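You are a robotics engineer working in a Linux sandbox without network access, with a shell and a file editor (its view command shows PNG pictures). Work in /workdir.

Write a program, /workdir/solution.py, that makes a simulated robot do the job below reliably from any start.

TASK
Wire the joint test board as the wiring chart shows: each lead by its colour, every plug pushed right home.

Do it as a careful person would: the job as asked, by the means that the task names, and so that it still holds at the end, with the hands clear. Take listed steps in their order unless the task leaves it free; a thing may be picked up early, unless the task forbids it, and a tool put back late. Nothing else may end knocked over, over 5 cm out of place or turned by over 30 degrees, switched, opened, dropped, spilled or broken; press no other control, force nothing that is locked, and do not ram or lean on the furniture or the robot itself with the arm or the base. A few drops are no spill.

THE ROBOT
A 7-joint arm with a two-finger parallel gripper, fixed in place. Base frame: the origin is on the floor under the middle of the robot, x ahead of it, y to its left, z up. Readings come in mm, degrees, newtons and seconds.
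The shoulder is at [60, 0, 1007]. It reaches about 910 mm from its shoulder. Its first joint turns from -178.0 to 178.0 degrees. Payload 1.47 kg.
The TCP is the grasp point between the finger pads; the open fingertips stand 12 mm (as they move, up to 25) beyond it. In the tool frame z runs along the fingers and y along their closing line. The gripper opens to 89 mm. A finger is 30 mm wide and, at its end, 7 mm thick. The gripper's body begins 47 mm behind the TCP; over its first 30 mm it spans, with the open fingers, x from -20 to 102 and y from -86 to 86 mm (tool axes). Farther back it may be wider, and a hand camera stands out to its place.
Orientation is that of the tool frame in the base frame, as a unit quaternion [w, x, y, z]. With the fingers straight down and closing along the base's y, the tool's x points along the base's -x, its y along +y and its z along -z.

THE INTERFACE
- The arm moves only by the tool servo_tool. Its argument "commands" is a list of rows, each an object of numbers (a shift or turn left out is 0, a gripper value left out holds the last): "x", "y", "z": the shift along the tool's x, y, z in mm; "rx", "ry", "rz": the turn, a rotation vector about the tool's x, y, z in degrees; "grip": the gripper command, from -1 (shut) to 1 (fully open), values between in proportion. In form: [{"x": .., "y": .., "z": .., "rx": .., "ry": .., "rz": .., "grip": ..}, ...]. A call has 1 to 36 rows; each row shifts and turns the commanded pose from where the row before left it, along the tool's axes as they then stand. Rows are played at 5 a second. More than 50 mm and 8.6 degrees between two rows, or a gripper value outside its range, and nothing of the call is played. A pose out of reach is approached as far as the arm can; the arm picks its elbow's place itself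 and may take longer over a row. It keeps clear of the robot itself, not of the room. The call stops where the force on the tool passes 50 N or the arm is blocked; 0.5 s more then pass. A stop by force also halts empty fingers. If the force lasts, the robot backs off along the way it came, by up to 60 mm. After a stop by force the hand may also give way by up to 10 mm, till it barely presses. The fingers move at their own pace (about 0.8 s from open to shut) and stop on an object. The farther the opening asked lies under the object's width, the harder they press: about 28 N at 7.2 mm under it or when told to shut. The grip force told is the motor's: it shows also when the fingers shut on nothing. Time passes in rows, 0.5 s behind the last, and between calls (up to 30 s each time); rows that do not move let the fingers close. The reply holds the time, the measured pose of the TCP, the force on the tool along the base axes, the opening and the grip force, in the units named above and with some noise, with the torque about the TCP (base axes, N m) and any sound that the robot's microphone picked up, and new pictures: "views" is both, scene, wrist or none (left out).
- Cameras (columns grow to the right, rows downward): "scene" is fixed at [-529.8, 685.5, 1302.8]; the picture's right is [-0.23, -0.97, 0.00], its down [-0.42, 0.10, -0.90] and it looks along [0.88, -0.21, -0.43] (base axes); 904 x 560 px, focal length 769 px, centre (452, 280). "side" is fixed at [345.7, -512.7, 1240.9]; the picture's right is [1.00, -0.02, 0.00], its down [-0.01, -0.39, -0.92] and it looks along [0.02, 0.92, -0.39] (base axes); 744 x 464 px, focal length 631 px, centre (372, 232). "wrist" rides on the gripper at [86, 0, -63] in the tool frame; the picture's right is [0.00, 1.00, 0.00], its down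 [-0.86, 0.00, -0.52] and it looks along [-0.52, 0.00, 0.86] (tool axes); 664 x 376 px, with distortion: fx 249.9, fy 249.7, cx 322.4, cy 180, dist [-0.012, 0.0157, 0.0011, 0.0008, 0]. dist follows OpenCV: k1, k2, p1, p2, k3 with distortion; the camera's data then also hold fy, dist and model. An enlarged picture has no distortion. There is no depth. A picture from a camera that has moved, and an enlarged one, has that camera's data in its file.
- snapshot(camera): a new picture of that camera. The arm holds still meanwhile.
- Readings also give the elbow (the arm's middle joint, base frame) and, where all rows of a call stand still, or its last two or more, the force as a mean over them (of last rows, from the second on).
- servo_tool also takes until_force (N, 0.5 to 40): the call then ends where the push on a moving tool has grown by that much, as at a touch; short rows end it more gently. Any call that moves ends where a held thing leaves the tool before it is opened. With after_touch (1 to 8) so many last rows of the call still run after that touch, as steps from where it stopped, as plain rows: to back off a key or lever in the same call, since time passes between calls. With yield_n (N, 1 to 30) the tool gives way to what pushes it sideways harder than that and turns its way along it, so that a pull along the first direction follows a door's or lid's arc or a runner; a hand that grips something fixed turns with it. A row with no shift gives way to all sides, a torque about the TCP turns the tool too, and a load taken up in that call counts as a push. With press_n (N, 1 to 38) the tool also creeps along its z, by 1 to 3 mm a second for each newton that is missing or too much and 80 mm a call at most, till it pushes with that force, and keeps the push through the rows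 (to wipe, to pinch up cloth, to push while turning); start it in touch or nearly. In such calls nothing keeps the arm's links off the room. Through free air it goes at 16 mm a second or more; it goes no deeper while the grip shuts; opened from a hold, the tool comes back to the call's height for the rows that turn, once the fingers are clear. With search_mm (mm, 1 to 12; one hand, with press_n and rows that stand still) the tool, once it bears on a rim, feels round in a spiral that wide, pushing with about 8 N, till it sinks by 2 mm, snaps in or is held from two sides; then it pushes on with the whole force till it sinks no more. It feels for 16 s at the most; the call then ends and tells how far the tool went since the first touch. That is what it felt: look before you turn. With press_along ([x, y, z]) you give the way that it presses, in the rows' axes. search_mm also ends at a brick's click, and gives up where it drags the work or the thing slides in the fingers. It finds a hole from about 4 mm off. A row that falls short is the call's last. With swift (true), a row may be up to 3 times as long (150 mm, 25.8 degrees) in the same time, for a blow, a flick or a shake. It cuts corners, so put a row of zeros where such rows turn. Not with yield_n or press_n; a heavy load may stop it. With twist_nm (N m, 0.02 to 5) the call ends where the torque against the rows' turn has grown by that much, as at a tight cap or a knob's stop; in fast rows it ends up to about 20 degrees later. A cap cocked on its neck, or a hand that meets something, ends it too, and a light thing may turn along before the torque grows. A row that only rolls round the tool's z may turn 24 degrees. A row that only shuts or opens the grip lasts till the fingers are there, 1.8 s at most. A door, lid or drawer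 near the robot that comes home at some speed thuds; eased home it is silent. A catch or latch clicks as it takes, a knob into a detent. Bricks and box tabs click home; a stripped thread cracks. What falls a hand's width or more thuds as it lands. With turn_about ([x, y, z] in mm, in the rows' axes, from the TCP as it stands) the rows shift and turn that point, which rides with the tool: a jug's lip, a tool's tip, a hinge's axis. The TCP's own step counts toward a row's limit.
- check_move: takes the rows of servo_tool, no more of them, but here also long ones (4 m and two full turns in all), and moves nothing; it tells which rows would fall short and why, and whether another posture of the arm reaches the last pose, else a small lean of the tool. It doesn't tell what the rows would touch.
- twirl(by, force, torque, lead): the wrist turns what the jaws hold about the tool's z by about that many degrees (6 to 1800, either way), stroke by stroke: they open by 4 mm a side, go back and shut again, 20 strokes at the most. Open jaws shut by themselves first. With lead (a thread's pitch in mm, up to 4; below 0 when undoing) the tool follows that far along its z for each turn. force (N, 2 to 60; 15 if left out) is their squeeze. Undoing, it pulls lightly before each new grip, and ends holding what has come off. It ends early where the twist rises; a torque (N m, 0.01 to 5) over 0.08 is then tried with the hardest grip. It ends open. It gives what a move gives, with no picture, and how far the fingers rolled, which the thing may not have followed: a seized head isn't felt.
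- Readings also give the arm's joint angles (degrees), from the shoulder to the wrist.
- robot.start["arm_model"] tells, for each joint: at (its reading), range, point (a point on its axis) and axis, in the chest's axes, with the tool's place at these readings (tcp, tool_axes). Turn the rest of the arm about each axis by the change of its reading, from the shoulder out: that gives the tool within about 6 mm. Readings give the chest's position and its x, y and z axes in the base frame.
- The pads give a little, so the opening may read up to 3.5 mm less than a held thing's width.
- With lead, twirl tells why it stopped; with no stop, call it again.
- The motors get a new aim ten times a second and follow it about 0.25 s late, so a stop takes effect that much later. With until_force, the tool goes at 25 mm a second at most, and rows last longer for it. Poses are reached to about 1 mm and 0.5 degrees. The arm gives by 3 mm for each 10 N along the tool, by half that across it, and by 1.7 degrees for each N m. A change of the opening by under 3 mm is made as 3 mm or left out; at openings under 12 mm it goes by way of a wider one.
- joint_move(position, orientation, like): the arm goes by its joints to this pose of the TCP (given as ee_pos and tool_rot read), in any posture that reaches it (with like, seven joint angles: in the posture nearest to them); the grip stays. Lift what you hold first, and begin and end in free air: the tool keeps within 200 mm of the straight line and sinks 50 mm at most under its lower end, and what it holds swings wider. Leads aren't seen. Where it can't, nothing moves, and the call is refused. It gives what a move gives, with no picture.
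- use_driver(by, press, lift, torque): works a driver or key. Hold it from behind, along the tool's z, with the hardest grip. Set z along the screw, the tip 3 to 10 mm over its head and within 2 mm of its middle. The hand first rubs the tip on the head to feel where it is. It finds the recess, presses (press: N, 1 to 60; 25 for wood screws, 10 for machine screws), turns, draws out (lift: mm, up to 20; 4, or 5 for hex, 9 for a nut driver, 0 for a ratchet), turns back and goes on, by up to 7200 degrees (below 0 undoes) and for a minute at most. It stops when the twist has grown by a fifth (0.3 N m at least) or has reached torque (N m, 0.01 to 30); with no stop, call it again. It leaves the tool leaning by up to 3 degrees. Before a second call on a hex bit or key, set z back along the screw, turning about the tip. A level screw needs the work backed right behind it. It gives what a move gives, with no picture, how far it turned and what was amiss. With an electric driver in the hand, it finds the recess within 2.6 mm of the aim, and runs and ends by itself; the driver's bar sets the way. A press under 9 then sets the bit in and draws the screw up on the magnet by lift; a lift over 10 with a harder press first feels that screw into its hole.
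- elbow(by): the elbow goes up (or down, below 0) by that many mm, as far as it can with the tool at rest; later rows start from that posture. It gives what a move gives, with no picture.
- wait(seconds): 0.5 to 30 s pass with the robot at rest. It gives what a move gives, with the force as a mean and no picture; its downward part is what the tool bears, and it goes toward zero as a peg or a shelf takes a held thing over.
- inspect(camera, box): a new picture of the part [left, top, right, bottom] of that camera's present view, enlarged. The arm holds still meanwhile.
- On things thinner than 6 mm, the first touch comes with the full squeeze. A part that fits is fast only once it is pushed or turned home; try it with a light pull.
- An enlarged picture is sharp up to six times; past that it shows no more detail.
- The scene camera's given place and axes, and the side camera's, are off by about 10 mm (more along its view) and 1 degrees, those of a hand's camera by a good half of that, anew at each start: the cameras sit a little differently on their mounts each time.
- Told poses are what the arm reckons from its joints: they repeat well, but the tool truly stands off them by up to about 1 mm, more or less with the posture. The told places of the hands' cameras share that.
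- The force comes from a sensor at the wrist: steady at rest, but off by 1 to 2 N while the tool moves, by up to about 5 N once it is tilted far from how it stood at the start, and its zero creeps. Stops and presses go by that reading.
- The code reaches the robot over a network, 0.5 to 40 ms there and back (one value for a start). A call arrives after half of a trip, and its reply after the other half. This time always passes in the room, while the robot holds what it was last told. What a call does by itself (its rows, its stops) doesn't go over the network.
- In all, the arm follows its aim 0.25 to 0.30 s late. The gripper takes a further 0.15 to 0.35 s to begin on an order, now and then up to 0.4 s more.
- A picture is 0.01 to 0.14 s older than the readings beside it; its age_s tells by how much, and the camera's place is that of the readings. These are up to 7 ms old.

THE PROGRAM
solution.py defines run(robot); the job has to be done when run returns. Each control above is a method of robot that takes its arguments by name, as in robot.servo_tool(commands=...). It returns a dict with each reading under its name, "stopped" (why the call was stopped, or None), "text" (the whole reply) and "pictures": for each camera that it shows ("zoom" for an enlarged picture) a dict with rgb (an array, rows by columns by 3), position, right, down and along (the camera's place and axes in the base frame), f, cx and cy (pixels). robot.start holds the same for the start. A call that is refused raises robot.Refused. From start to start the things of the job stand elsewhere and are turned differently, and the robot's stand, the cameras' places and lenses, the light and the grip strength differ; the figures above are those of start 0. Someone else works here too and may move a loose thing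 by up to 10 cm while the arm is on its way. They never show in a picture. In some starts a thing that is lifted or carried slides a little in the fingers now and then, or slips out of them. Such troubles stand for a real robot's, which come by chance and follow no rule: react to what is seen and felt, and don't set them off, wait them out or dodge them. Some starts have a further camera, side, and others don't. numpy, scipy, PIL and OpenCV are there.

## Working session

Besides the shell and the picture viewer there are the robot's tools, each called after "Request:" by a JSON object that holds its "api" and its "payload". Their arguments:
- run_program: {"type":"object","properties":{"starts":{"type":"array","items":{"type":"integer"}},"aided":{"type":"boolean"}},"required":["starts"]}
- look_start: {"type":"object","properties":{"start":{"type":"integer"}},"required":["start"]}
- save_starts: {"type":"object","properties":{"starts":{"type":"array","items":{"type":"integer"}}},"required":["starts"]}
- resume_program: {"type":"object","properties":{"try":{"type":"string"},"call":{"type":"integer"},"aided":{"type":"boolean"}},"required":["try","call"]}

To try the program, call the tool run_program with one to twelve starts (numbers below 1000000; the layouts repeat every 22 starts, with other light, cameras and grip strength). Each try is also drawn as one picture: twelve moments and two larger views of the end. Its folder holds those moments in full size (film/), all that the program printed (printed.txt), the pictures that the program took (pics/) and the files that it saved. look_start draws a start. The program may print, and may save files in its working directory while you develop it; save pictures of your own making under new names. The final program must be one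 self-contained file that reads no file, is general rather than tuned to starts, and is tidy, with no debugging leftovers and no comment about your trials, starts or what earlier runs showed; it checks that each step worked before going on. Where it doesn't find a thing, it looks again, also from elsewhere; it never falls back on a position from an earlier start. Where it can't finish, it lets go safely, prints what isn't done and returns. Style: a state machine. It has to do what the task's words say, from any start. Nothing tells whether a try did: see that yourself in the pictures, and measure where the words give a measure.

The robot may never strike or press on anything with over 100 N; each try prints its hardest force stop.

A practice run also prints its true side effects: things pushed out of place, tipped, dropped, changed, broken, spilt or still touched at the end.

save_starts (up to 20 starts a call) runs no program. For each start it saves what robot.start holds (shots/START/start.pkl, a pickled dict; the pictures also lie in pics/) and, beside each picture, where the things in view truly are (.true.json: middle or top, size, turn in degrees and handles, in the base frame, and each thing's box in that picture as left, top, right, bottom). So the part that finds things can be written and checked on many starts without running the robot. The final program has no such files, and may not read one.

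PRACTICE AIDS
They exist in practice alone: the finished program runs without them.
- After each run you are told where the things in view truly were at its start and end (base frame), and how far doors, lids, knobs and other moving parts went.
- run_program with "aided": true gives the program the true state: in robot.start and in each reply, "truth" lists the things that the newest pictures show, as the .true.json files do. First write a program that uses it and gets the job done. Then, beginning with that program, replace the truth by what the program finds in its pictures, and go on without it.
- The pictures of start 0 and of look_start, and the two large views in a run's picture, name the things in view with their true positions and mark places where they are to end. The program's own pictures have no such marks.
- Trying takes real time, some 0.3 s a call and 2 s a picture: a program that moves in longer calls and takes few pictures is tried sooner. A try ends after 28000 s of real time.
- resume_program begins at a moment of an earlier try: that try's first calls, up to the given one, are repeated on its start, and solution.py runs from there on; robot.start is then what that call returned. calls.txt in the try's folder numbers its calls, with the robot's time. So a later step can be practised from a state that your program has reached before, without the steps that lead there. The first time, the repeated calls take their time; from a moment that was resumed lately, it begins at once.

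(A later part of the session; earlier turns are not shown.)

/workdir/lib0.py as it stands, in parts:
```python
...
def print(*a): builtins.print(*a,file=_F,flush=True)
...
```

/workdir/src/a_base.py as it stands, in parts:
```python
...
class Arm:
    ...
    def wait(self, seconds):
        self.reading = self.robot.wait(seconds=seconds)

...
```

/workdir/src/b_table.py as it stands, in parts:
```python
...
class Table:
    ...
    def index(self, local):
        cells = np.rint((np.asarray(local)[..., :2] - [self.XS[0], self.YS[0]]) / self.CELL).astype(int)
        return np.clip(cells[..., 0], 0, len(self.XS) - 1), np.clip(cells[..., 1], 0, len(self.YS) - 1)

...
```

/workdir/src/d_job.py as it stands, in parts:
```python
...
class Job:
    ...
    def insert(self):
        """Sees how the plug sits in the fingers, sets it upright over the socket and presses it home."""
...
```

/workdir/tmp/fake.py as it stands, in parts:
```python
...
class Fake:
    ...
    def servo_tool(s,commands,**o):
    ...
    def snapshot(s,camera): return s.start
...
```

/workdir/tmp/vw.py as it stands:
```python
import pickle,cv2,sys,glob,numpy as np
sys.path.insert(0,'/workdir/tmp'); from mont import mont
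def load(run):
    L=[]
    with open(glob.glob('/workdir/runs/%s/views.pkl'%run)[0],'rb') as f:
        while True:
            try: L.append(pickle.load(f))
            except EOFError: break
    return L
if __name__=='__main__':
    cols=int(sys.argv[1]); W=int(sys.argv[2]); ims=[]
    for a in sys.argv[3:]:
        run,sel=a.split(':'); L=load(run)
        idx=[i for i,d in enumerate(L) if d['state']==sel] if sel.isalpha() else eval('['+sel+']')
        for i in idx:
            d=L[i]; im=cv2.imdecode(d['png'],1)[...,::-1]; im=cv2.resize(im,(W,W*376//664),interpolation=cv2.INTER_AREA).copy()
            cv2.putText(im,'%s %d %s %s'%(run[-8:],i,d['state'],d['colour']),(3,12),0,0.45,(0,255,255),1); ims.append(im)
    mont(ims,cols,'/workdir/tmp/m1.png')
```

Request:
{"api": "run_program", "payload": {"starts": [7,9,2,14], "aided": true}}

```text
start 7: the program ran to its end; ended at 989 s after 504 calls; force stops 0; side effects: none; picture: runs/036_start7/film.png
truly, at the start (base frame, mm): red lead middle [636.0, 161.0, 761.0]; red plug middle [549.0, 115.0, 765.0], turned -48.0 degrees; red plug middle [581.0, 79.0, 765.0], turned -48.0 degrees; grey lead middle [512.0, 302.0, 761.0]; grey plug middle [423.0, 255.0, 765.0], turned -48.0 degrees; grey plug middle [455.0, 219.0, 765.0], turned -48.0 degrees; yellow lead middle [574.0, 231.0, 761.0]; yellow plug middle [485.0, 184.0, 765.0], turned -48.0 degrees; yellow plug middle [517.0, 148.0, 765.0], turned -48.0 degrees; blue lead middle [699.0, 91.0, 761.0]; blue plug middle [610.0, 43.0, 765.0], turned -48.0 degrees; blue plug middle [641.0, 7.0, 765.0], turned -48.0 degrees; kitting board middle [582.0, 176.0, 754.0], turned -48.0 degrees
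truly, at the end (base frame, mm): red lead middle [283.0, 620.0, 880.0]; red plug middle [250.0, 552.0, 807.0], turned 28.0 degrees; red plug middle [343.0, 593.0, 819.0], turned -1.0 degrees; grey lead middle [369.0, 499.0, 868.0]; grey plug middle [278.0, 505.0, 805.0], turned -60.0 degrees; grey plug middle [390.0, 512.0, 817.0], turned -58.0 degrees; yellow lead middle [370.0, 461.0, 842.0]; yellow plug middle [337.0, 405.0, 805.0], turned -74.0 degrees; yellow plug middle [306.0, 459.0, 805.0], turned -61.0 degrees; blue lead middle [393.0, 435.0, 866.0]; blue plug middle [438.0, 432.0, 805.0], turned -88.0 degrees; blue plug middle [361.0, 366.0, 805.0], turned 14.0 degrees; joint test board middle [347.0, 486.0, 777.0], turned -59.0 degrees
truly, parts that move: test lamp switch turns from -7 (shut) to 7 (open) degrees: 7 at the start, 7 to 7 on the way, 7 at the end
t 988.9 survey:None@35 dropped:red@92 dropped:grey@311 dropped:yellow@579 dropped:blue@717 pick:blue@749 pick:blue@785 pick:blue@816 pick:blue@922

start 9: the program ran to its end; ended at 1221 s after 640 calls; force stops 0; side effects: none; picture: runs/036_start9/film.png
truly, at the start (base frame, mm): red lead middle [570.0, 180.0, 761.0]; red plug middle [484.0, 131.0, 765.0], turned -46.0 degrees; red plug middle [518.0, 97.0, 765.0], turned -46.0 degrees; grey lead middle [440.0, 316.0, 761.0]; grey plug middle [353.0, 266.0, 765.0], turned -46.0 degrees; grey plug middle [386.0, 231.0, 765.0], turned -46.0 degrees; yellow lead middle [505.0, 248.0, 761.0]; yellow plug middle [418.0, 197.0, 765.0], turned -46.0 degrees; yellow plug middle [451.0, 163.0, 765.0], turned -46.0 degrees; blue lead middle [636.0, 113.0, 761.0]; blue plug middle [548.0, 62.0, 765.0], turned -46.0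 degrees; blue plug middle [581.0, 27.0, 765.0], turned -46.0 degrees; kitting board middle [516.0, 193.0, 754.0], turned -46.0 degrees
truly, at the end (base frame, mm): red lead middle [228.0, 620.0, 898.0]; red plug middle [185.0, 574.0, 807.0], turned -74.0 degrees; red plug middle [278.0, 615.0, 819.0], turned 1.0 degrees; grey lead middle [285.0, 576.0, 865.0]; grey plug middle [213.0, 528.0, 805.0], turned -60.0 degrees; grey plug middle [325.0, 534.0, 817.0], turned 122.0 degrees; yellow lead middle [290.0, 466.0, 883.0]; yellow plug middle [272.0, 428.0, 805.0], turned -75.0 degrees; yellow plug middle [241.0, 481.0, 805.0], turned -60.0 degrees; blue lead middle [342.0, 434.0, 897.0]; blue plug middle [296.0, 388.0, 805.0], turned -75.0 degrees; blue plug middle [373.0, 454.0, 805.0], turned 18.0 degrees; joint test board middle [282.0, 509.0, 777.0], turned -59.0 degrees; wiring chart middle [343.0, 797.0, 883.0], turned -45.0 degrees
truly, parts that move: test lamp switch turns from -7 (shut) to 7 (open) degrees: 7 at the start, 7 to 7 on the way, 7 at the end; tracker power switch turns from -7 (shut) to 7 (open) degrees: -7 at the start, -7 to -7 on the way, -7 at the end; record key slides from 0 (shut) to 5 (open) mm: -0 at the start, -0 to -0 on the way, -0 at the end
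t 1220.8 survey:None@36 dropped:red@179 dropped:grey@315 pick:grey@427 put_back:grey@491 survey:grey@512 unplug:grey@559 unplug:grey@652 dropped:yellow@814 dropped:blue@1086 pick:blue@1115 pick:blue@1151

start 2: the program ran to its end; ended at 949 s after 555 calls; force stops 0; side effects: none; picture: runs/036_start2/film.png
truly, at the start (base frame, mm): red lead middle [675.0, 293.0, 761.0]; red plug middle [591.0, 242.0, 765.0], turned -44.0 degrees; red plug middle [625.0, 208.0, 765.0], turned -44.0 degrees; grey lead middle [541.0, 425.0, 761.0]; grey plug middle [456.0, 372.0, 765.0], turned -44.0 degrees; grey plug middle [490.0, 338.0, 765.0], turned -44.0 degrees; yellow lead middle [608.0, 359.0, 761.0]; yellow plug middle [522.0, 306.0, 765.0], turned -44.0 degrees; yellow plug middle [557.0, 272.0, 765.0], turned -44.0 degrees; blue lead middle [743.0, 228.0, 761.0]; blue plug middle [657.0, 174.0, 765.0], turned -44.0 degrees; blue plug middle [691.0, 141.0, 765.0], turned -44.0 degrees; joint test board middle [346.0, 564.0, 777.0], turned -42.0 degrees; kitting board middle [620.0, 304.0, 754.0], turned -44.0 degrees
truly, at the end (base frame, mm): red lead middle [271.0, 645.0, 902.0]; red plug middle [234.0, 597.0, 807.0], turned -57.0 degrees; red plug middle [310.0, 663.0, 819.0], turned 4.0 degrees; grey lead middle [324.0, 550.0, 829.0]; grey plug middle [274.0, 561.0, 805.0], turned 139.0 degrees; grey plug middle [379.0, 602.0, 817.0], turned -43.0 degrees; yellow lead middle [359.0, 520.0, 889.0]; yellow plug middle [361.0, 484.0, 805.0], turned -71.0 degrees; yellow plug middle [315.0, 525.0, 806.0], turned 31.0 degrees; blue lead middle [405.0, 525.0, 887.0]; blue plug middle [396.0, 453.0, 805.0], turned -57.0 degrees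; blue plug middle [449.0, 540.0, 805.0], turned 110.0 degrees; joint test board middle [346.0, 564.0, 777.0], turned -42.0 degrees
truly, parts that move: test lamp switch turns from -7 (shut) to 7 (open) degrees: 7 at the start, 7 to 7 on the way, 7 at the end; tracker power switch turns from -7 (shut) to 7 (open) degrees: -7 at the start, -7 to -7 on the way, -7 at the end
t 949.3 survey:None@34 put_back:red@171 survey:red@192 put_back:grey@408 survey:grey@431 put_back:yellow@636 survey:yellow@658 put_back:blue@860 survey:blue@883

start 14: the program ran to its end; ended at 913 s after 464 calls; force stops 0; side effects: none; picture: runs/036_start14/film.png
truly, at the start (base frame, mm): red lead middle [691.0, 286.0, 761.0]; red plug middle [606.0, 236.0, 765.0], turned -45.0 degrees; red plug middle [640.0, 202.0, 765.0], turned -45.0 degrees; grey lead middle [559.0, 420.0, 761.0]; grey plug middle [473.0, 368.0, 765.0], turned -45.0 degrees; grey plug middle [506.0, 334.0, 765.0], turned -45.0 degrees; yellow lead middle [625.0, 353.0, 761.0]; yellow plug middle [538.0, 301.0, 765.0], turned -45.0 degrees; yellow plug middle [572.0, 267.0, 765.0], turned -45.0 degrees; blue lead middle [758.0, 220.0, 761.0]; blue plug middle [671.0, 168.0, 765.0], turned -45.0 degrees; blue plug middle [705.0, 134.0, 765.0], turned -45.0 degrees; joint test board middle [358.0, 599.0, 777.0], turned -43.0 degrees
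truly, at the end (base frame, mm): red lead middle [285.0, 680.0, 902.0]; red plug middle [246.0, 634.0, 807.0], turned -58.0 degrees; red plug middle [324.0, 698.0, 819.0], turned 3.0 degrees; grey lead middle [361.0, 603.0, 896.0]; grey plug middle [392.0, 636.0, 817.0], turned -44.0 degrees; grey plug middle [287.0, 597.0, 805.0], turned -42.0 degrees; yellow lead middle [370.0, 579.0, 870.0]; yellow plug middle [326.0, 560.0, 805.0], turned -148.0 degrees; yellow plug middle [372.0, 518.0, 805.0], turned -58.0 degrees; blue lead middle [397.0, 562.0, 874.0]; blue plug middle [406.0, 487.0, 805.0], turned 32.0 degrees; blue plug middle [461.0, 572.0, 805.0], turned 109.0 degrees; joint test board middle [358.0, 599.0, 777.0], turned -43.0 degrees; wiring chart middle [452.0, 905.0, 883.0], turned -45.0 degrees
truly, parts that move: test lamp switch turns from -7 (shut) to 7 (open) degrees: 7 at the start, 7 to 7 on the way, 7 at the end; tracker power switch turns from -7 (shut) to 7 (open) degrees: -7 at the start, -7 to -7 on the way, -7 at the end; log key slides from 0 (shut) to 5 (open) mm: -0 at the start, -0 to -0 on the way, -0 at the end
t 913.4 survey:None@32 unplug:grey@307 unplug:yellow@545 put_back:blue@734 survey:blue@757
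```

```bash
cd /workdir/tmp; python3 sm.py 036_start2,036_start7,036_start9
```

```text
== 036_start2
SURVEY
41 red POWE F[0.97 [396,-80,16]L-1;0.94 [444,-83,16]L1] +3 +4 (c14 th20 d-0.0 w14.0) spot[30,-135] land(38,-122,15)t55 S:[-0.7 -0.2] sw-15 H0.99/20 SNAP
124 red 24 F[0.91 [17,-131,14]L42] +3 +4 (c7 th28 d6.0 w14.0) S:[-0.7 -0.9] sw45 PUT_BACK SURVEY
201 red 24 F[0.91 [16,-131,14]L42] +3 +4 (c10 th28 d6.0 w14.0) S:[-0.5 -0.7] sw45 H0.98/26 SNAP
256 gre JOIN F[0.82 [209,-70,20]L-12;0.77 [257,-73,15]L1] +3 +4 (c7 th28 d1.5 w16.0) spot[218,19] land(202,30,22)t72 S:[-1. -1.1] sw0 H0.86/24 SNAP
346 gre DRIV F[0.87 [250,91,18]L7] +3 +4 (c4 th28 d3.0 w16.0) S:[-0.2 -0.5] sw0 PUT_BACK SURVEY
438 gre DRIV F[0.79 [209,87,23]L20] +3 +4 (c40 th28 d1.5 w14.0) S:[ 0.9 -0.2 -0. ] sw90 H0.81/24 SNAP
494 yel CHA F[0.96 [303,-76,17]L1;0.96 [351,-78,17]L0] +3 +4 (c9 th24 d1.5 w14.0) spot[224,-50] land(225,-33,19)t70 S:[-0.6 -0.1 -0. ] sw-30 H0.99/23 SNAP
575 yel CURR F[0.90 [221,-38,22]L4] +3 +4 (c36 th20 d1.5 w14.0) S:[-0. -0.3 -0. ] sw-15 PUT_BACK SURVEY
666 yel CURR F[0.89 [224,-35,22]L12] +3 +4 (c27 th28 d-0.0 w14.4) S:[ 0.2 -0.2] sw-15 H0.99/23 SNAP
722 blu CHB F[0.96 [539,-88,15]L1;0.96 [491,-85,15]L2] +3 +4 (c21 th16 d-0.0 w14.0) spot[270,-50] land(254,-42,17)t80 S:[-0.4 0.1] sw-15 H0.98/13 SNAP
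805 blu FORC F[0.94 [257,-40,16]L1] +3 +4 (c6 th28 d0.0 w14.0) S:[0.5 0.3] sw60 PUT_BACK SURVEY
883 blu FORC F[0.96 [258,-41,16]L6] +3 +4 (c7 th24 d3.0 w14.0) S:[0.3 1.3] sw60 H0.96/24 SNAP
936 blu CHECK
== 036_start7
SURVEY
44 red POWE F[0.97 [468,-12,16]L0;0.97 [421,-21,17]L-1] +3 +4 (c5 th28 d-0.0 w14.0) spot[9,-161] <thud> DROPPED
92 red POWE F[0.87 [402,89,17]L-7;0.83 [384,76,20]L22] +3 +4 (c10 th28 d0.0 w14.0) spot[36,-153] land(-3,-142,13)t69 S:[-0.3 0.1 -0. ] sw0 H0.91/24 nosnap SNAP
182 red 24 F[0.92 [-36,-131,15]L40] +3 +4 (c22 th28 d6.0 w14.3) S:[-0.4 0.8 -0. ] sw60 H0.96/26 nosnap SNAP
250 gre JOIN F[0.92 [284,-47,16]L0;0.85 [236,-56,17]L-4] +3 +4 (c3 th28 d1.5 w16.0) spot[218,19] <thud> DROPPED
311 gre JOIN F[0.89 [223,-14,19]L2;0.85 [310,-18,16]L1] +3 +4 (c22 th28 d-0.0 w14.3) spot[211,-11] land(151,-10,21)t51 S:[ 0.4 1. -0. ] sw90 H0.83/28 SNAP
400 gre DRIV F[0.86 [177,-6,11]L14;0.57 [96,-4,18]L-22] +3 +4 (c2 th28 d6.0 w16.0) S:[ 0. 0. -0.] sw0 H0.84/29 SNAP
463 yel CHA F[0.97 [376,-29,17]L-1;0.97 [330,-39,17]L-0] +3 +4 (c5 th28 d-0.0 w14.0) spot[224,-50] land(225,-26,22)t64 S:[ 0.6 -1.7 -0. ] sw-15 H0.98/28 SNAP
542 yel CURR F[0.96 [217,-35,19]L14] +3 +4 (c1 th28 d6.0 w14.0) DROPPED
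579 yel CURR F[0.96 [214,-37,20]L11] +3 +4 (c5 th28 d6.0 w14.3) S:[ 0.3 -0.4 -0. ] sw0 H0.96/28 SNAP
635 blu CHB F[0.96 [513,-3,16]L1;0.96 [560,6,16]L1] +3 +4 (c7 th28 d0.0 w14.3) spot[270,-50] land(261,-30,19)t74 S:[-0.1 -1.7 -0. ] sw-15 H> fit_held UNSEEN DROPPED
717 blu CHB F[0.96 [263,-29,16]L1;0.97 [184,-35,11]L-0] +3 +4 (c61 th34 d-1.5 w0.0)
749 blu CHB F[0.96 [257,-25,17]L-0;0.96 [179,-36,11]L4] +3 +4 (c36 th34 d-1.5 w31.9)
785 blu CHB F[0.97 [251,-24,16]L0;0.96 [177,-35,12]L3] +3 +4 (c35 th28 d-3.0 w16.0)
816 blu CHB F[0.96 [252,-25,16]L-0;0.96 [178,-35,11]L4] +3 +4 (c6 th28 d0.0 w14.0) spot[267,-17] land(223,22,16)t90 S:[ 0.1 -1.1 -0. ] sw-15 H0.95/27 SNAP
895 blu FORC F[0.97 [222,21,16]L1] LOST(c5 th28 d1.5)
922 blu FORC F[0.94 [207,29,19]L-1] +3 +1 (c20 th20 d4.5 w14.0) S:[-0. 0. -0.] sw60 H0.99/15 SNAP
976 blu CHECK
== 036_start9
SURVEY
44 red POWE F[0.97 [428,-21,16]L-1;0.97 [475,-10,15]L-0] +3 +4 (c5 th28 d-0.0 w14.0) spot[1,-169] land(4,-151,12)t65 S:[ 0.5 -0.7 -0. ] sw-15 H0.98/24 SNAP
124 red 24 F[0.91 [-11,-145,12]L37] +3 +4 (c7 th28 d6.0 w14.0) S:[ 0.5 0.3 -0. ] sw75 H> fit_held UNSEEN DROPPED
179 red 24 F[0.91 [-52,44,64]L15;0.81 [-106,-50,56]L89] +3 +4 (c10 th28 d4.5 w14.4) S:[ 0.1 -0.5 -0. ] sw60 H0.99/28 SNAP
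230 gre JOIN F[0.88 [292,-53,17]L-1;0.88 [245,-64,16]L0] +3 +4 (c5 th28 d0.0 w16.6) spot[218,19] land(201,24,20)t72 S:[ 0.2 -0.3 -0. ] sw0 H> fit_held UNSEEN DROPPED
315 gre JOIN F[0.85 [234,57,15]L4;0.58 [-17,65,61]L1] +1 +2 (c3 th28 d1.5 w15.8) spot[220,50] land(160,27,17)t54 S:[ 0.1 -0.6 -0. ] sw0 H0.84/20 SNAP
401 gre DRIV F[0.82 [151,84,14]L17] LOST(None)
427 gre DRIV F[0.86 [152,84,14]L18] +3 +4 (c66 th28 d-3.0 w14.0) S:[ 0. 0. -0.] sw90 H0.88/14 PUT_BACK SURVEY
522 gre DRIV F[0.81 [156,90,12]L9;0.57 [127,-1,18]L61] UNPLUG <pop> spot[211,-11] land(147,0,25)t0 S:[ 0.1 -0.3 -0. ] sw0 H0.82/26 SNAP
610 gre DRIV F[0.82 [155,88,11]L15;0.58 [115,-3,12]L-15] UNPLUG <pop> spot[63,-161] land(49,-152,10)t75 S:[ 0.5 -0.1 -0. ] sw0 H0.75/28 SNAP
700 gre JOIN F[0.82 [13,-110,19]L38] +3 +4 (c43 th34 d-1.5 w14.4) S:[ 0. 0.3 -0. ] sw90 H0.83/31 SNAP
757 yel CHA F[0.97 [384,-31,17]L-1;0.96 [338,-42,17]L-0] +3 +4 (c5 th28 d0.0 w14.4) spot[224,-50] <thud> DROPPED
814 yel CHA F[0.99 [233,-32,17]L3;0.92 [208,-80,15]L33] +3 +4 (c7 th28 d6.0 w14.0) spot[221,-17] land(209,-7,22)t60 S:[-0.2 -0.7 -0. ] sw-15 H0.98/28 SNAP
892 yel CURR F[0.96 [204,-14,19]L14;0.64 [66,-49,54]L-35] +3 +4 (c2 th28 d6.0 w14.0) S:[ 0.7 -0.3 -0. ] sw0 H0.98/28 SNAP
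948 blu CHB F[0.96 [521,1,15]L2;0.96 [567,11,15]L1] +3 +4 (c6 th28 d-0.0 w14.0) spot[270,-50] land(267,-31,18)t71 S:[ 0. -0.6 -0. ] sw-15 H0.95/25 SNAP
1031 blu FORC F[0.94 [266,-31,16]L-0] +3 +4 (c11 th28 d0.0 w14.0) S:[-0. -0. -0.] sw60 H> fit_held UNSEEN DROPPED
1086 blu FORC F[0.89 [182,31,13]L34] +3 +4 (c13 th28 d6.0 w32.4)
1115 blu FORC F[0.85 [180,30,15]L37] +3 +4 (c16 th28 d3.0 w15.1)
1151 blu FORC F[0.85 [179,25,15]L36] +3 +4 (c22 th20 d4.5 w14.0) S:[-0. -0. -0.] sw75 H0.96/20 SNAP
1208 blu CHECK
```

View /workdir/runs/036_start2/film.png

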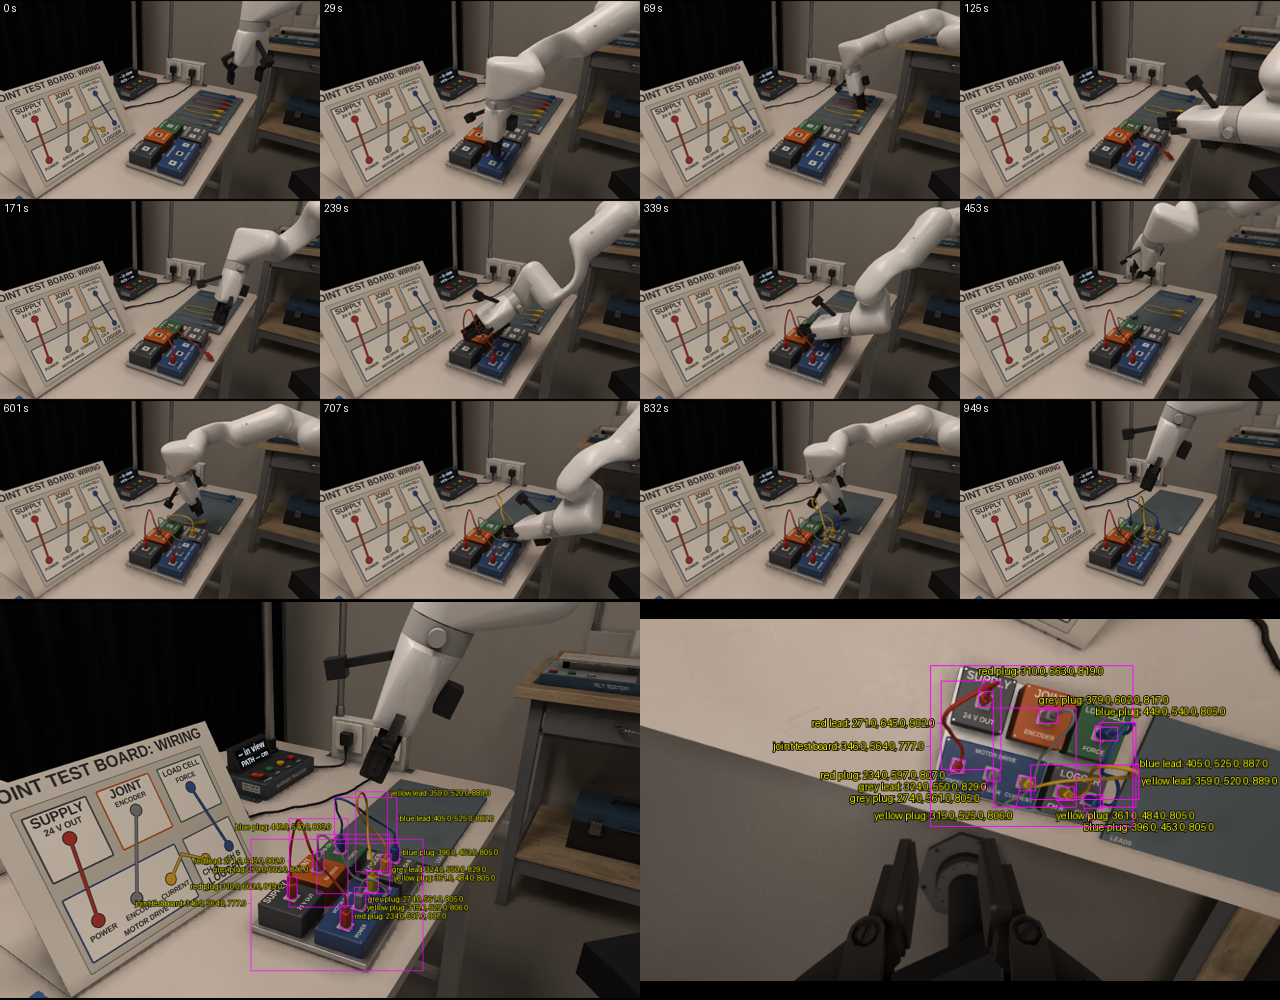

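```bash
cd /workdir/runs/036_start2; grep -n -A14 '## insert yellow CURRENT' dbg.txt | tail -32 | cut -c1-260; python3 - <<'EOF'
import sys; sys.path.insert(0,'/workdir/tmp')
from vw import load
L=load('036_start2')
for d in L:
    for t in d['truth']:
        if t['name']=='yellow plug' and abs(t['centre'][0]-315)<4 and abs(t['centre'][1]-525)<4: print(d['n'],d['state'],d['time'],{k:t[k] for k in t if k not in('box','name','handles')})
EOF
```

```text
441:## insert yellow CURRENT 619.0
442-   FAULT back:yellow2
443-## put_back yellow CURRENT 619.0
444-    #354 leg 620.8 [39, -101, 139] az60 t47 J [78, 18, 5, 124, -81, 67, 102] F2 w 14.0  [([64, -50, 55], -72.0, 0), ([59, -88, 123], -70.0, 36)]
445-    #355 leg 622.5 [98, -76, 140] az84 t9 J [72, 28, 3, 102, -54, 77, 52] F2 w 14.0  [([64, -50, 55], -72.0, 0), ([120, -77, 123], -47.0, 72)]
446-    #356 leg 624.3 [157, -50, 141] az117 t-24 J [59, 38, 2, 79, -29, 86, -1] F1 w 14.0  [([64, -50, 55], -72.0, 0), ([173, -62, 121], -15.0, 100)]
447-    #357 leg 626.2 [214, -25, 138] az141 t-15 J [44, 48, 2, 58, -5, 94, -55] F1 w 14.0  [([64, -50, 55], -72.0, 0), ([221, -38, 114], 9.0, 90)]
448-    #359 move 629.2 [214, -26, 101] az141 t-14 J [44, 49, 2, 62, -5, 89, -55] F0 w 14.0  [([64, -50, 55], -72.0, 0), ([220, -39, 77], 9.0, 90)]
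449-    #360 move 632.8 [214, -26, 42] az141 t-14 J [44, 53, 2, 66, -6, 82, -54] F0 w 14.0  [([65, -50, 55], -72.0, 0), ([220, -39, 18], 9.0, 90)]
450-    #361 grip 634.0 [214, -26, 42] az141 t-14 J [44, 53, 2, 66, -6, 82, -55] F0 w 32.0  [([65, -50, 55], -72.0, 0), ([224, -37, 20], 11.0, 80)]
451-    #362 move 635.5 [211, -5, 110] az141 t-14 J [44, 56, 2, 48, -6, 96, -55] F0 w 32.0  [([65, -50, 55], -72.0, 0), ([224, -36, 20], 11.0, 81)]
452-## survey yellow CURRENT 635.5
453-    #364 grip 637.0 [211, -5, 110] az141 t-14 J [44, 56, 2, 48, -6, 96, -55] F1 w 0.0  [([65, -50, 55], -72.0, 0), ([224, -36, 20], 11.0, 81)]
454-    #365 leg 638.2 [211, -4, 238] az142 t-9 J [44, 40, 3, 55, -6, 95, -55] F1 w 0.0  [([65, -50, 55], -72.0, 0), ([224, -36, 20], 11.0, 81)]
455-    #366 leg 639.6 [91, -39, 231] az127 t-1 J [52, 21, 5, 88, -4, 72, -27] F0 w 0.0  [([65, -50, 55], -72.0, 0), ([224, -36, 20], 11.0, 81)]
--
509:## insert yellow CURRENT 703.5
510-    #417 move 707.0 [-3, -70, 108] az75 t60 J [73, 16, 1, 129, -115, 39, 144] F1 w 14.0  [([65, -50, 55], -72.0, 0), ([3, -46, 90], 32.0, 6)]
511-    look 78 76
512-   > fit_held 0.99 theta 23 from 28 tip moved [ 0.6 -0.6  0.8]
513-    #419 move 711.8 [-5, -76, 89] az75 t65 J [75, 20, 2, 131, -121, 46, 152] F1 w 14.0  [([65, -50, 55], -72.0, 0), ([2, -50, 73], 33.0, 2)]
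514-    #420 press 715.5 [-6, -76, 69] az74 t68 J [76, 24, 3, 130, -122, 53, 155] F2 w 14.0 ['the tool went since the first touch: [-1.9, -0.1, -10.6]', 'heard: snap', 'stopped in row 4: it sank and bears again, or is held from two sides; the commanded pose is
515-    #421 move 717.4 [-6, -76, 69] az74 t68 J [76, 24, 3, 130, -122, 53, 155] F1 w 14.0 ['stopped in row 7: the force on the tool changed by as much as was asked; the commanded pose now lies on the ro'] [([65, -50, 55], -72.0, 0), ([2, -50, 55], 32.0, 2)]
516-    #422 move 719.3 [-6, -76, 70] az74 t68 J [76, 24, 3, 130, -122, 53, 155] F2 w 14.0 ['stopped in row 7: the force on the tool changed by as much as was asked; the commanded pose now lies on the ro'] [([65, -50, 55], -72.0, 0), ([2, -50, 55], 32.0, 2)]
517-   > is_fast True
518-    #423 grip 720.4 [-6, -76, 70] az74 t68 J [76, 24, 3, 130, -122, 53, 155] F1 w 32.0  [([65, -50, 55], -72.0, 0), ([2, -49, 55], 31.0, 1)]
519-    #424 move 722.4 [-32, -166, 127] az74 t68 J [81, 6, 9, 144, -108, 56, 149] F1 w 32.0  [([65, -50, 55], -72.0, 0), ([2, -49, 55], 31.0, 1)]
520-## choose yellow CURRENT 722.4
521-## find blue CH B 722.4
522-    #425 leg 723.6 [-31, -166, 231] az75 t68 J [79, -10, 9, 145, -96, 50, 130] F1 w 32.0  [([492, -86, 15], -44.0, 90), ([539, -88, 15], -44.0, 90)]
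523-    #426 leg 725.2 [59, -132, 238] az59 t45 J [74, -4, 4, 129, -61, 59, 88] F2 w 32.0  [([492, -86, 15], -44.0, 90), ([539, -88, 15], -44.0, 90)]
78 insert 707.0 {'centre': [318.0, 528.0, 840.0], 'size': [14.0, 14.0, 51.0], 'yaw': 32.0, 'tilt': 6, 'foot_top_z': [814.0, 866.0]}
79 find 729.1 {'centre': [315.0, 526.0, 805.0], 'size': [14.0, 14.0, 51.0], 'yaw': 31.0, 'tilt': 1, 'foot_top_z': [780.0, 831.0]}
80 find 731.7 {'centre': [315.0, 526.0, 805.0], 'size': [14.0, 14.0, 51.0], 'yaw': 31.0, 'tilt': 1, 'foot_top_z': [780.0, 831.0]}
81 pick 746.4 {'centre': [315.0, 526.0, 805.0], 'size': [14.0, 14.0, 51.0], 'yaw': 31.0, 'tilt': 1, 'foot_top_z': [780.0, 831.0]}
82 pick 748.8 {'centre': [315.0, 526.0, 805.0], 'size': [14.0, 14.0, 51.0], 'yaw': 31.0, 'tilt': 1, 'foot_top_z': [780.0, 831.0]}
83 carry 788.1 {'centre': [315.0, 526.0, 805.0], 'size': [14.0, 14.0, 51.0], 'yaw': 31.0, 'tilt': 1, 'foot_top_z': [780.0, 831.0]}
84 insert 789.9 {'centre': [315.0, 526.0, 805.0], 'size': [14.0, 14.0, 51.0], 'yaw': 31.0, 'tilt': 1, 'foot_top_z': [780.0, 831.0]}
85 find 812.6 {'centre': [315.0, 526.0, 806.0], 'size': [14.0, 14.0, 51.0], 'yaw': 31.0, 'tilt': 0, 'foot_top_z': [780.0, 831.0]}
86 find 816.0 {'centre': [315.0, 526.0, 806.0], 'size': [14.0, 14.0, 51.0], 'yaw': 31.0, 'tilt': 0, 'foot_top_z': [780.0, 831.0]}
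87 pick 831.8 {'centre': [315.0, 526.0, 806.0], 'size': [14.0, 14.0, 51.0], 'yaw': 31.0, 'tilt': 0, 'foot_top_z': [780.0, 831.0]}
88 pick 833.7 {'centre': [315.0, 526.0, 806.0], 'size': [14.0, 14.0, 51.0], 'yaw': 31.0, 'tilt': 0, 'foot_top_z': [780.0, 831.0]}
89 carry 845.6 {'centre': [315.0, 525.0, 806.0], 'size': [14.0, 14.0, 51.0], 'yaw': 31.0, 'tilt': 0, 'foot_top_z': [780.0, 831.0]}
90 survey 866.8 {'centre': [315.0, 525.0, 806.0], 'size': [14.0, 14.0, 51.0], 'yaw': 31.0, 'tilt': 0, 'foot_top_z': [780.0, 831.0]}
91 survey 869.8 {'centre': [315.0, 525.0, 806.0], 'size': [14.0, 14.0, 51.0], 'yaw': 31.0, 'tilt': 0, 'foot_top_z': [780.0, 831.0]}
92 survey 873.8 {'centre': [315.0, 525.0, 806.0], 'size': [14.0, 14.0, 51.0], 'yaw': 31.0, 'tilt': 0, 'foot_top_z': [780.0, 831.0]}
93 survey 880.3 {'centre': [315.0, 525.0, 806.0], 'size': [14.0, 14.0, 51.0], 'yaw': 31.0, 'tilt': 0, 'foot_top_z': [780.0, 831.0]}
94 survey 882.7 {'centre': [315.0, 525.0, 806.0], 'size': [14.0, 14.0, 51.0], 'yaw': 31.0, 'tilt': 0, 'foot_top_z': [780.0, 831.0]}
95 find 887.0 {'centre': [315.0, 525.0, 806.0], 'size': [14.0, 14.0, 51.0], 'yaw': 31.0, 'tilt': 0, 'foot_top_z': [780.0, 831.0]}
96 find 890.4 {'centre': [315.0, 525.0, 806.0], 'size': [14.0, 14.0, 51.0], 'yaw': 31.0, 'tilt': 0, 'foot_top_z': [780.0, 831.0]}
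97 pick 905.1 {'centre': [315.0, 525.0, 806.0], 'size': [14.0, 14.0, 51.0], 'yaw': 31.0, 'tilt': 0, 'foot_top_z': [780.0, 831.0]}
98 pick 907.0 {'centre': [315.0, 525.0, 806.0], 'size': [14.0, 14.0, 51.0], 'yaw': 31.0, 'tilt': 0, 'foot_top_z': [780.0, 831.0]}
99 carry 917.4 {'centre': [315.0, 525.0, 806.0], 'size': [14.0, 14.0, 51.0], 'yaw': 31.0, 'tilt': 0, 'foot_top_z': [780.0, 831.0]}
100 insert 920.8 {'centre': [315.0, 525.0, 806.0], 'size': [14.0, 14.0, 51.0], 'yaw': 31.0, 'tilt': 0, 'foot_top_z': [780.0, 831.0]}
101 check 942.2 {'centre': [315.0, 525.0, 806.0], 'size': [14.0, 14.0, 51.0], 'yaw': 31.0, 'tilt': 0, 'foot_top_z': [780.0, 831.0]}
102 check 945.6 {'centre': [315.0, 525.0, 806.0], 'size': [14.0, 14.0, 51.0], 'yaw': 31.0, 'tilt': 0, 'foot_top_z': [780.0, 831.0]}
```

```bash
cd /workdir/tmp; python3 - <<'EOF'
from vw import load
for r in ['036_start2','036_start7','036_start9','036_start14']:
    L=load(r); d=L[-1]
    print(r,[(t['name'][:3],t['centre'][2],t['foot_top_z'],t['tilt']) for t in d['truth']])
EOF
grep -h -A0 'went since' /workdir/runs/036_start*/dbg.txt | sed -E 's/.*touch: (\[[^]]*\]).*/\1/' | tr '\n' ' '
```

```text
036_start2 [('red', 807.0, [784.0, 830.0], 1), ('red', 819.0, [795.0, 842.0], 0), ('gre', 805.0, [780.0, 831.0], 1), ('gre', 817.0, [792.0, 842.0], 1), ('yel', 805.0, [779.0, 830.0], 0), ('yel', 806.0, [780.0, 831.0], 0), ('blu', 805.0, [779.0, 830.0], 0), ('blu', 805.0, [779.0, 830.0], 1)]
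036_start7 [('red', 807.0, [784.0, 830.0], 0), ('red', 819.0, [796.0, 843.0], 2), ('gre', 805.0, [780.0, 830.0], 0), ('gre', 817.0, [792.0, 842.0], 0), ('yel', 805.0, [779.0, 830.0], 0), ('yel', 805.0, [779.0, 830.0], 0), ('blu', 805.0, [779.0, 830.0], 1), ('blu', 805.0, [779.0, 830.0], 0)]
036_start9 [('red', 807.0, [784.0, 830.0], 1), ('red', 819.0, [795.0, 842.0], 1), ('gre', 805.0, [780.0, 830.0], 1), ('gre', 817.0, [792.0, 842.0], 1), ('yel', 805.0, [779.0, 830.0], 0), ('yel', 805.0, [779.0, 830.0], 0), ('blu', 805.0, [779.0, 830.0], 0), ('blu', 805.0, [779.0, 830.0], 2)]
036_start14 [('red', 807.0, [784.0, 830.0], 1), ('red', 819.0, [795.0, 842.0], 1), ('gre', 817.0, [792.0, 842.0], 1), ('gre', 805.0, [780.0, 830.0], 1), ('yel', 805.0, [779.0, 830.0], 0), ('yel', 805.0, [779.0, 830.0], 1), ('blu', 805.0, [779.0, 830.0], 1), ('blu', 805.0, [779.0, 830.0], 1)]
[-1.5, -0.6, -8.3] -- [0.1, -1.2, -7.6] -- [-0.5, -1.0, -11.4] -- [-0.7, -0.2, -9.7] -- [-1.1, -0.2, -11.8] -- [-0.7, -1.0, -14.0] -- [-0.8, -0.3, -10.0] -- [-0.8, -0.4, -10.8] -- [-0.6, -1.2, -13.8] -- [0.5, -1.1, -10.1] -- [-1.9, -0.2, -8.1] -- [0.3, -1.2, -7.7] -- [-1.3, -1.1, -9.9] -- [2.0, -0.9, -10.6] -- [-1.7, -1.0, -13.5] -- [-1.9, -0.1, -10.6] -- [-1.5, -0.6, -10.9] -- [0.7, -1.6, -10.2] -- [-4.1, -1.2, -8.9] -- [-0.6, 0.3, -3.0] -- [2.0, -1.4, -10.6] -- [-1.2, -0.7, -8.5] -- [-1.7, 0.0, -10.9] -- [-1.4, -0.8, -10.3] -- [-1.8, -0.1, -11.3] -- [0.2, -1.1, -10.2] -- [-1.5, 0.0, -8.0] -- [0.1, -1.5, -7.8] -- [-1.4, -0.5, -10.8] -- [-1.5, -0.5, -10.0] -- [-1.3, -0.7, -9.6] -- [1.5, -0.7, -10.3] -- [-1.1, -0.8, -13.4] -- [-0.8, -0.2, -10.2] -- [-1.3, -0.8, -14.4] -- [0.9, -1.3, -10.8] 
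```

```bash
cd /workdir; sed -n '417,424p' runs/036_start2/calls.txt | cut -c1-300; cat > solution.py <<'EOF'
import numpy as np
from scipy.spatial.transform import Rotation
def run(robot):
    def show(tag, r):
        T = [t for t in r.get('truth', []) if t['name'] == 'yellow plug' and abs(t['centre'][0] - 315) < 6]
        print(tag, r['ee_pos'], r['wrist_force'], [(t['centre'], t['foot_top_z'], t['tilt']) for t in T], 'snap' in r['text'])
        return r
    r = show('start', robot.start)
    def down(r):
        w, x, y, z = r['tool_rot']
        return (np.array([0, 0, -1.0]) @ Rotation.from_quat([x, y, z, w]).as_matrix())
    def pull(r, f):
        d = -0.4 * down(r)
        return show('pull', robot.servo_tool(commands=[dict(x=d[0], y=d[1], z=d[2])] * 15, until_force=f))
    r = robot.servo_tool(commands=[{}] * 4, press_n=23, press_along=down(r).tolist(), search_mm=4); show('search', r); print(r['text'][-400:])
    r = show('wait', robot.wait(seconds=1))
    r = show('press', robot.servo_tool(commands=[{}] * 6, press_n=23, press_along=down(r).tolist()))
    r = show('wait', robot.wait(seconds=1))
    r = pull(r, 4); r = pull(r, 4); r = pull(r, 5)
    r = show('open', robot.servo_tool(commands=[{'grip': -0.28}]))
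    r = show('wait', robot.wait(seconds=5))
EOF
```

```text
417 707.0 s servo_tool
418 707.0 s inspect
419 711.8 s servo_tool
420 715.5 s servo_tool
421 717.4 s servo_tool
422 719.3 s servo_tool
423 720.4 s servo_tool
424 722.4 s servo_tool
```

Request:
{"api": "resume_program", "payload": {"try": "036_start2", "call": 419, "aided": true}}

```text
start 2: the program ran to its end; ended at 732 s after 9 calls; force stops 0; side effects: jb grey lead is still touched; picture: runs/037_start2/film.png
truly, at the start (base frame, mm): red lead middle [675.0, 293.0, 761.0]; red plug middle [591.0, 242.0, 765.0], turned -44.0 degrees; red plug middle [625.0, 208.0, 765.0], turned -44.0 degrees; grey lead middle [541.0, 425.0, 761.0]; grey plug middle [456.0, 372.0, 765.0], turned -44.0 degrees; grey plug middle [490.0, 338.0, 765.0], turned -44.0 degrees; yellow lead middle [608.0, 359.0, 761.0]; yellow plug middle [522.0, 306.0, 765.0], turned -44.0 degrees; yellow plug middle [557.0, 272.0, 765.0], turned -44.0 degrees; blue lead middle [743.0, 228.0, 761.0]; blue plug middle [657.0, 174.0, 765.0], turned -44.0 degrees; blue plug middle [691.0, 141.0, 765.0], turned -44.0 degrees; joint test board middle [346.0, 564.0, 777.0], turned -42.0 degrees; kitting board middle [620.0, 304.0, 754.0], turned -44.0 degrees
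truly, at the end (base frame, mm): red lead middle [271.0, 645.0, 902.0]; red plug middle [234.0, 597.0, 807.0], turned -57.0 degrees; red plug middle [310.0, 663.0, 819.0], turned 4.0 degrees; grey lead middle [329.0, 552.0, 825.0]; grey plug middle [275.0, 561.0, 805.0], turned 139.0 degrees; grey plug middle [379.0, 602.0, 817.0], turned -43.0 degrees; yellow lead middle [365.0, 529.0, 883.0]; yellow plug middle [361.0, 484.0, 805.0], turned -72.0 degrees; yellow plug middle [315.0, 526.0, 806.0], turned 31.0 degrees; blue lead middle [743.0, 228.0, 761.0]; blue plug middle [657.0, 174.0, 765.0], turned -44.0 degrees; blue plug middle [691.0, 141.0, 765.0], turned -44.0 degrees; joint test board middle [346.0, 564.0, 777.0], turned -42.0 degrees; wiring chart middle [432.0, 889.0, 883.0], turned -50.0 degrees; kitting board middle [620.0, 304.0, 754.0], turned -44.0 degrees; steel weight middle [448.0, 597.0, 468.0], turned -45.0 degrees
truly, parts that move: test lamp switch turns from -7 (shut) to 7 (open) degrees: 7 at the start, 7 to 7 on the way, 7 at the end; tracker power switch turns from -7 (shut) to 7 (open) degrees: -7 at the start, -7 to -7 on the way, -7 at the end
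start [291.6, 510.9, 838.2] [-0.2, -0.7, 0.9] [([314.0, 526.0, 823.0], [797.0, 849.0], 2)] False
search [290.9, 511.1, 819.1] [0.0, -0.9, 2.1] [([314.0, 526.0, 805.0], [779.0, 831.0], 2)] True
7, 130.5, -122.3, 53.1, 155.3]
elbow: [98.0, 164.0, 1252.9]
joints allow a turn about the tool's z of: [20.0, -340.0]
the tool went since the first touch: [-1.9, -0.1, -10.6]
chest position: [-0.1, -0.1, 1007.0]
chest axes: [[1.0, 0.0, 0.0], [0.0, 1.0, 0.0], [0.0, 0.0, 1.0]]
heard: snap
stopped in row 4: it sank and bears again, or is held from two sides; the commanded pose is now the measured one
wait [290.9, 511.1, 819.1] [0.3, -0.5, 2.4] [([314.0, 526.0, 805.0], [779.0, 831.0], 2)] False
press [290.7, 511.3, 818.6] [-4.7, -10.2, 23.8] [([314.0, 526.0, 805.0], [779.0, 831.0], 2)] False
wait [290.7, 511.3, 818.6] [-4.5, -10.4, 23.6] [([314.0, 526.0, 805.0], [779.0, 831.0], 2)] False
pull [291.2, 511.4, 819.1] [-1.2, -2.7, 4.0] [([314.0, 526.0, 805.0], [779.0, 831.0], 2)] False
pull [291.4, 511.5, 819.5] [-1.7, -1.1, -1.0] [([315.0, 526.0, 805.0], [780.0, 831.0], 1)] False
pull [291.5, 511.5, 819.7] [-1.6, -3.1, -1.8] [([315.0, 526.0, 806.0], [780.0, 831.0], 1)] False
open [291.9, 512.3, 819.6] [0.0, -0.5, 1.6] [([315.0, 526.0, 806.0], [780.0, 831.0], 1)] False
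wait [292.0, 512.2, 819.5] [-0.1, -0.7, 1.6] [([315.0, 526.0, 806.0], [780.0, 831.0], 1)] False
```

```bash
cd /workdir; python3 - <<'EOF'
s=open('solution.py').read()
i=s.index("    r = robot.servo_tool(commands=[{}] * 4")
s=s[:i]+'''    r = robot.servo_tool(commands=[{}] * 4, press_n=23, press_along=down(r).tolist(), search_mm=4); show('search', r)
    r = pull(r, 4); r = pull(r, 5)
    d = 0.5 * down(r)
    r = show('push', robot.servo_tool(commands=[dict(x=d[0], y=d[1], z=d[2])] * 12, until_force=12)); print(r['stopped'], r['time_s'])
    r = show('open', robot.servo_tool(commands=[{'grip': -0.28}]))
    r = show('wait', robot.wait(seconds=5))
    r = show('back', robot.servo_tool(commands=[dict(z=-16, x=3)] * 6))
    r = show('wait', robot.wait(seconds=30))
    r = show('snap', {**r, 'truth': robot.snapshot(camera='scene').get('truth', [])})
'''
open('solution.py','w').write(s)
EOF
```

```text
(no output)
```

Request:
{"api": "resume_program", "payload": {"try": "036_start2", "call": 419, "aided": true}}

```text
start 2: the program ran to its end; ended at 762 s after 9 calls; force stops 0; side effects: none; picture: runs/038_start2/film.png
truly, at the start (base frame, mm): red lead middle [675.0, 293.0, 761.0]; red plug middle [591.0, 242.0, 765.0], turned -44.0 degrees; red plug middle [625.0, 208.0, 765.0], turned -44.0 degrees; grey lead middle [541.0, 425.0, 761.0]; grey plug middle [456.0, 372.0, 765.0], turned -44.0 degrees; grey plug middle [490.0, 338.0, 765.0], turned -44.0 degrees; yellow lead middle [608.0, 359.0, 761.0]; yellow plug middle [522.0, 306.0, 765.0], turned -44.0 degrees; yellow plug middle [557.0, 272.0, 765.0], turned -44.0 degrees; blue lead middle [743.0, 228.0, 761.0]; blue plug middle [657.0, 174.0, 765.0], turned -44.0 degrees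; blue plug middle [691.0, 141.0, 765.0], turned -44.0 degrees; joint test board middle [346.0, 564.0, 777.0], turned -42.0 degrees; kitting board middle [620.0, 304.0, 754.0], turned -44.0 degrees
truly, at the end (base frame, mm): red lead middle [271.0, 645.0, 902.0]; red plug middle [234.0, 597.0, 807.0], turned -57.0 degrees; red plug middle [310.0, 663.0, 819.0], turned 4.0 degrees; grey lead middle [327.0, 551.0, 829.0]; grey plug middle [274.0, 561.0, 805.0], turned 139.0 degrees; grey plug middle [379.0, 602.0, 817.0], turned -43.0 degrees; yellow lead middle [363.0, 528.0, 883.0]; yellow plug middle [361.0, 484.0, 805.0], turned -72.0 degrees; yellow plug middle [315.0, 525.0, 806.0], turned 31.0 degrees; blue lead middle [743.0, 228.0, 761.0]; blue plug middle [657.0, 174.0, 765.0], turned -44.0 degrees; blue plug middle [691.0, 141.0, 765.0], turned -44.0 degrees; joint test board middle [346.0, 564.0, 777.0], turned -42.0 degrees; kitting board middle [620.0, 304.0, 754.0], turned -44.0 degrees
start [291.6, 510.9, 838.2] [-0.2, -0.7, 0.9] [([314.0, 526.0, 823.0], [797.0, 849.0], 2)] False
search [290.9, 511.1, 819.1] [0.1, -0.9, 1.7] [([314.0, 526.0, 805.0], [779.0, 831.0], 2)] True
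pull [291.2, 511.3, 819.4] [-0.4, -1.6, -1.2] [([314.0, 526.0, 805.0], [780.0, 831.0], 2)] False
pull [290.9, 511.2, 819.3] [-0.9, -1.4, -0.9] [([314.0, 526.0, 805.0], [780.0, 831.0], 2)] False
push [290.7, 511.2, 819.1] [0.0, -0.9, 1.5] [([314.0, 526.0, 805.0], [780.0, 831.0], 2)] False
stopped in row 12: the force on the tool changed by as much as was asked; the commanded pose now lies on the row's line, as far along as the tool got 722.5
open [290.7, 511.1, 819.2] [-0.1, -0.8, 1.4] [([315.0, 526.0, 805.0], [780.0, 831.0], 1)] False
wait [290.8, 511.1, 819.2] [-0.3, -0.5, 1.2] [([315.0, 526.0, 806.0], [780.0, 831.0], 1)] False
back [220.9, 466.8, 871.4] [-0.3, -0.7, 1.0] [([315.0, 525.0, 806.0], [780.0, 831.0], 1)] False
wait [221.4, 467.2, 871.4] [-0.1, -0.8, 0.5] [([315.0, 525.0, 806.0], [780.0, 831.0], 1)] False
snap [221.4, 467.2, 871.4] [-0.1, -0.8, 0.5] [([315.0, 525.0, 806.0], [780.0, 831.0], 1)] False
```

```bash
cd /workdir; rm -rf tmp/src_036; cp -r src tmp/src_036; ./mk.sh dev_log.py
```

```text
(no output)
```

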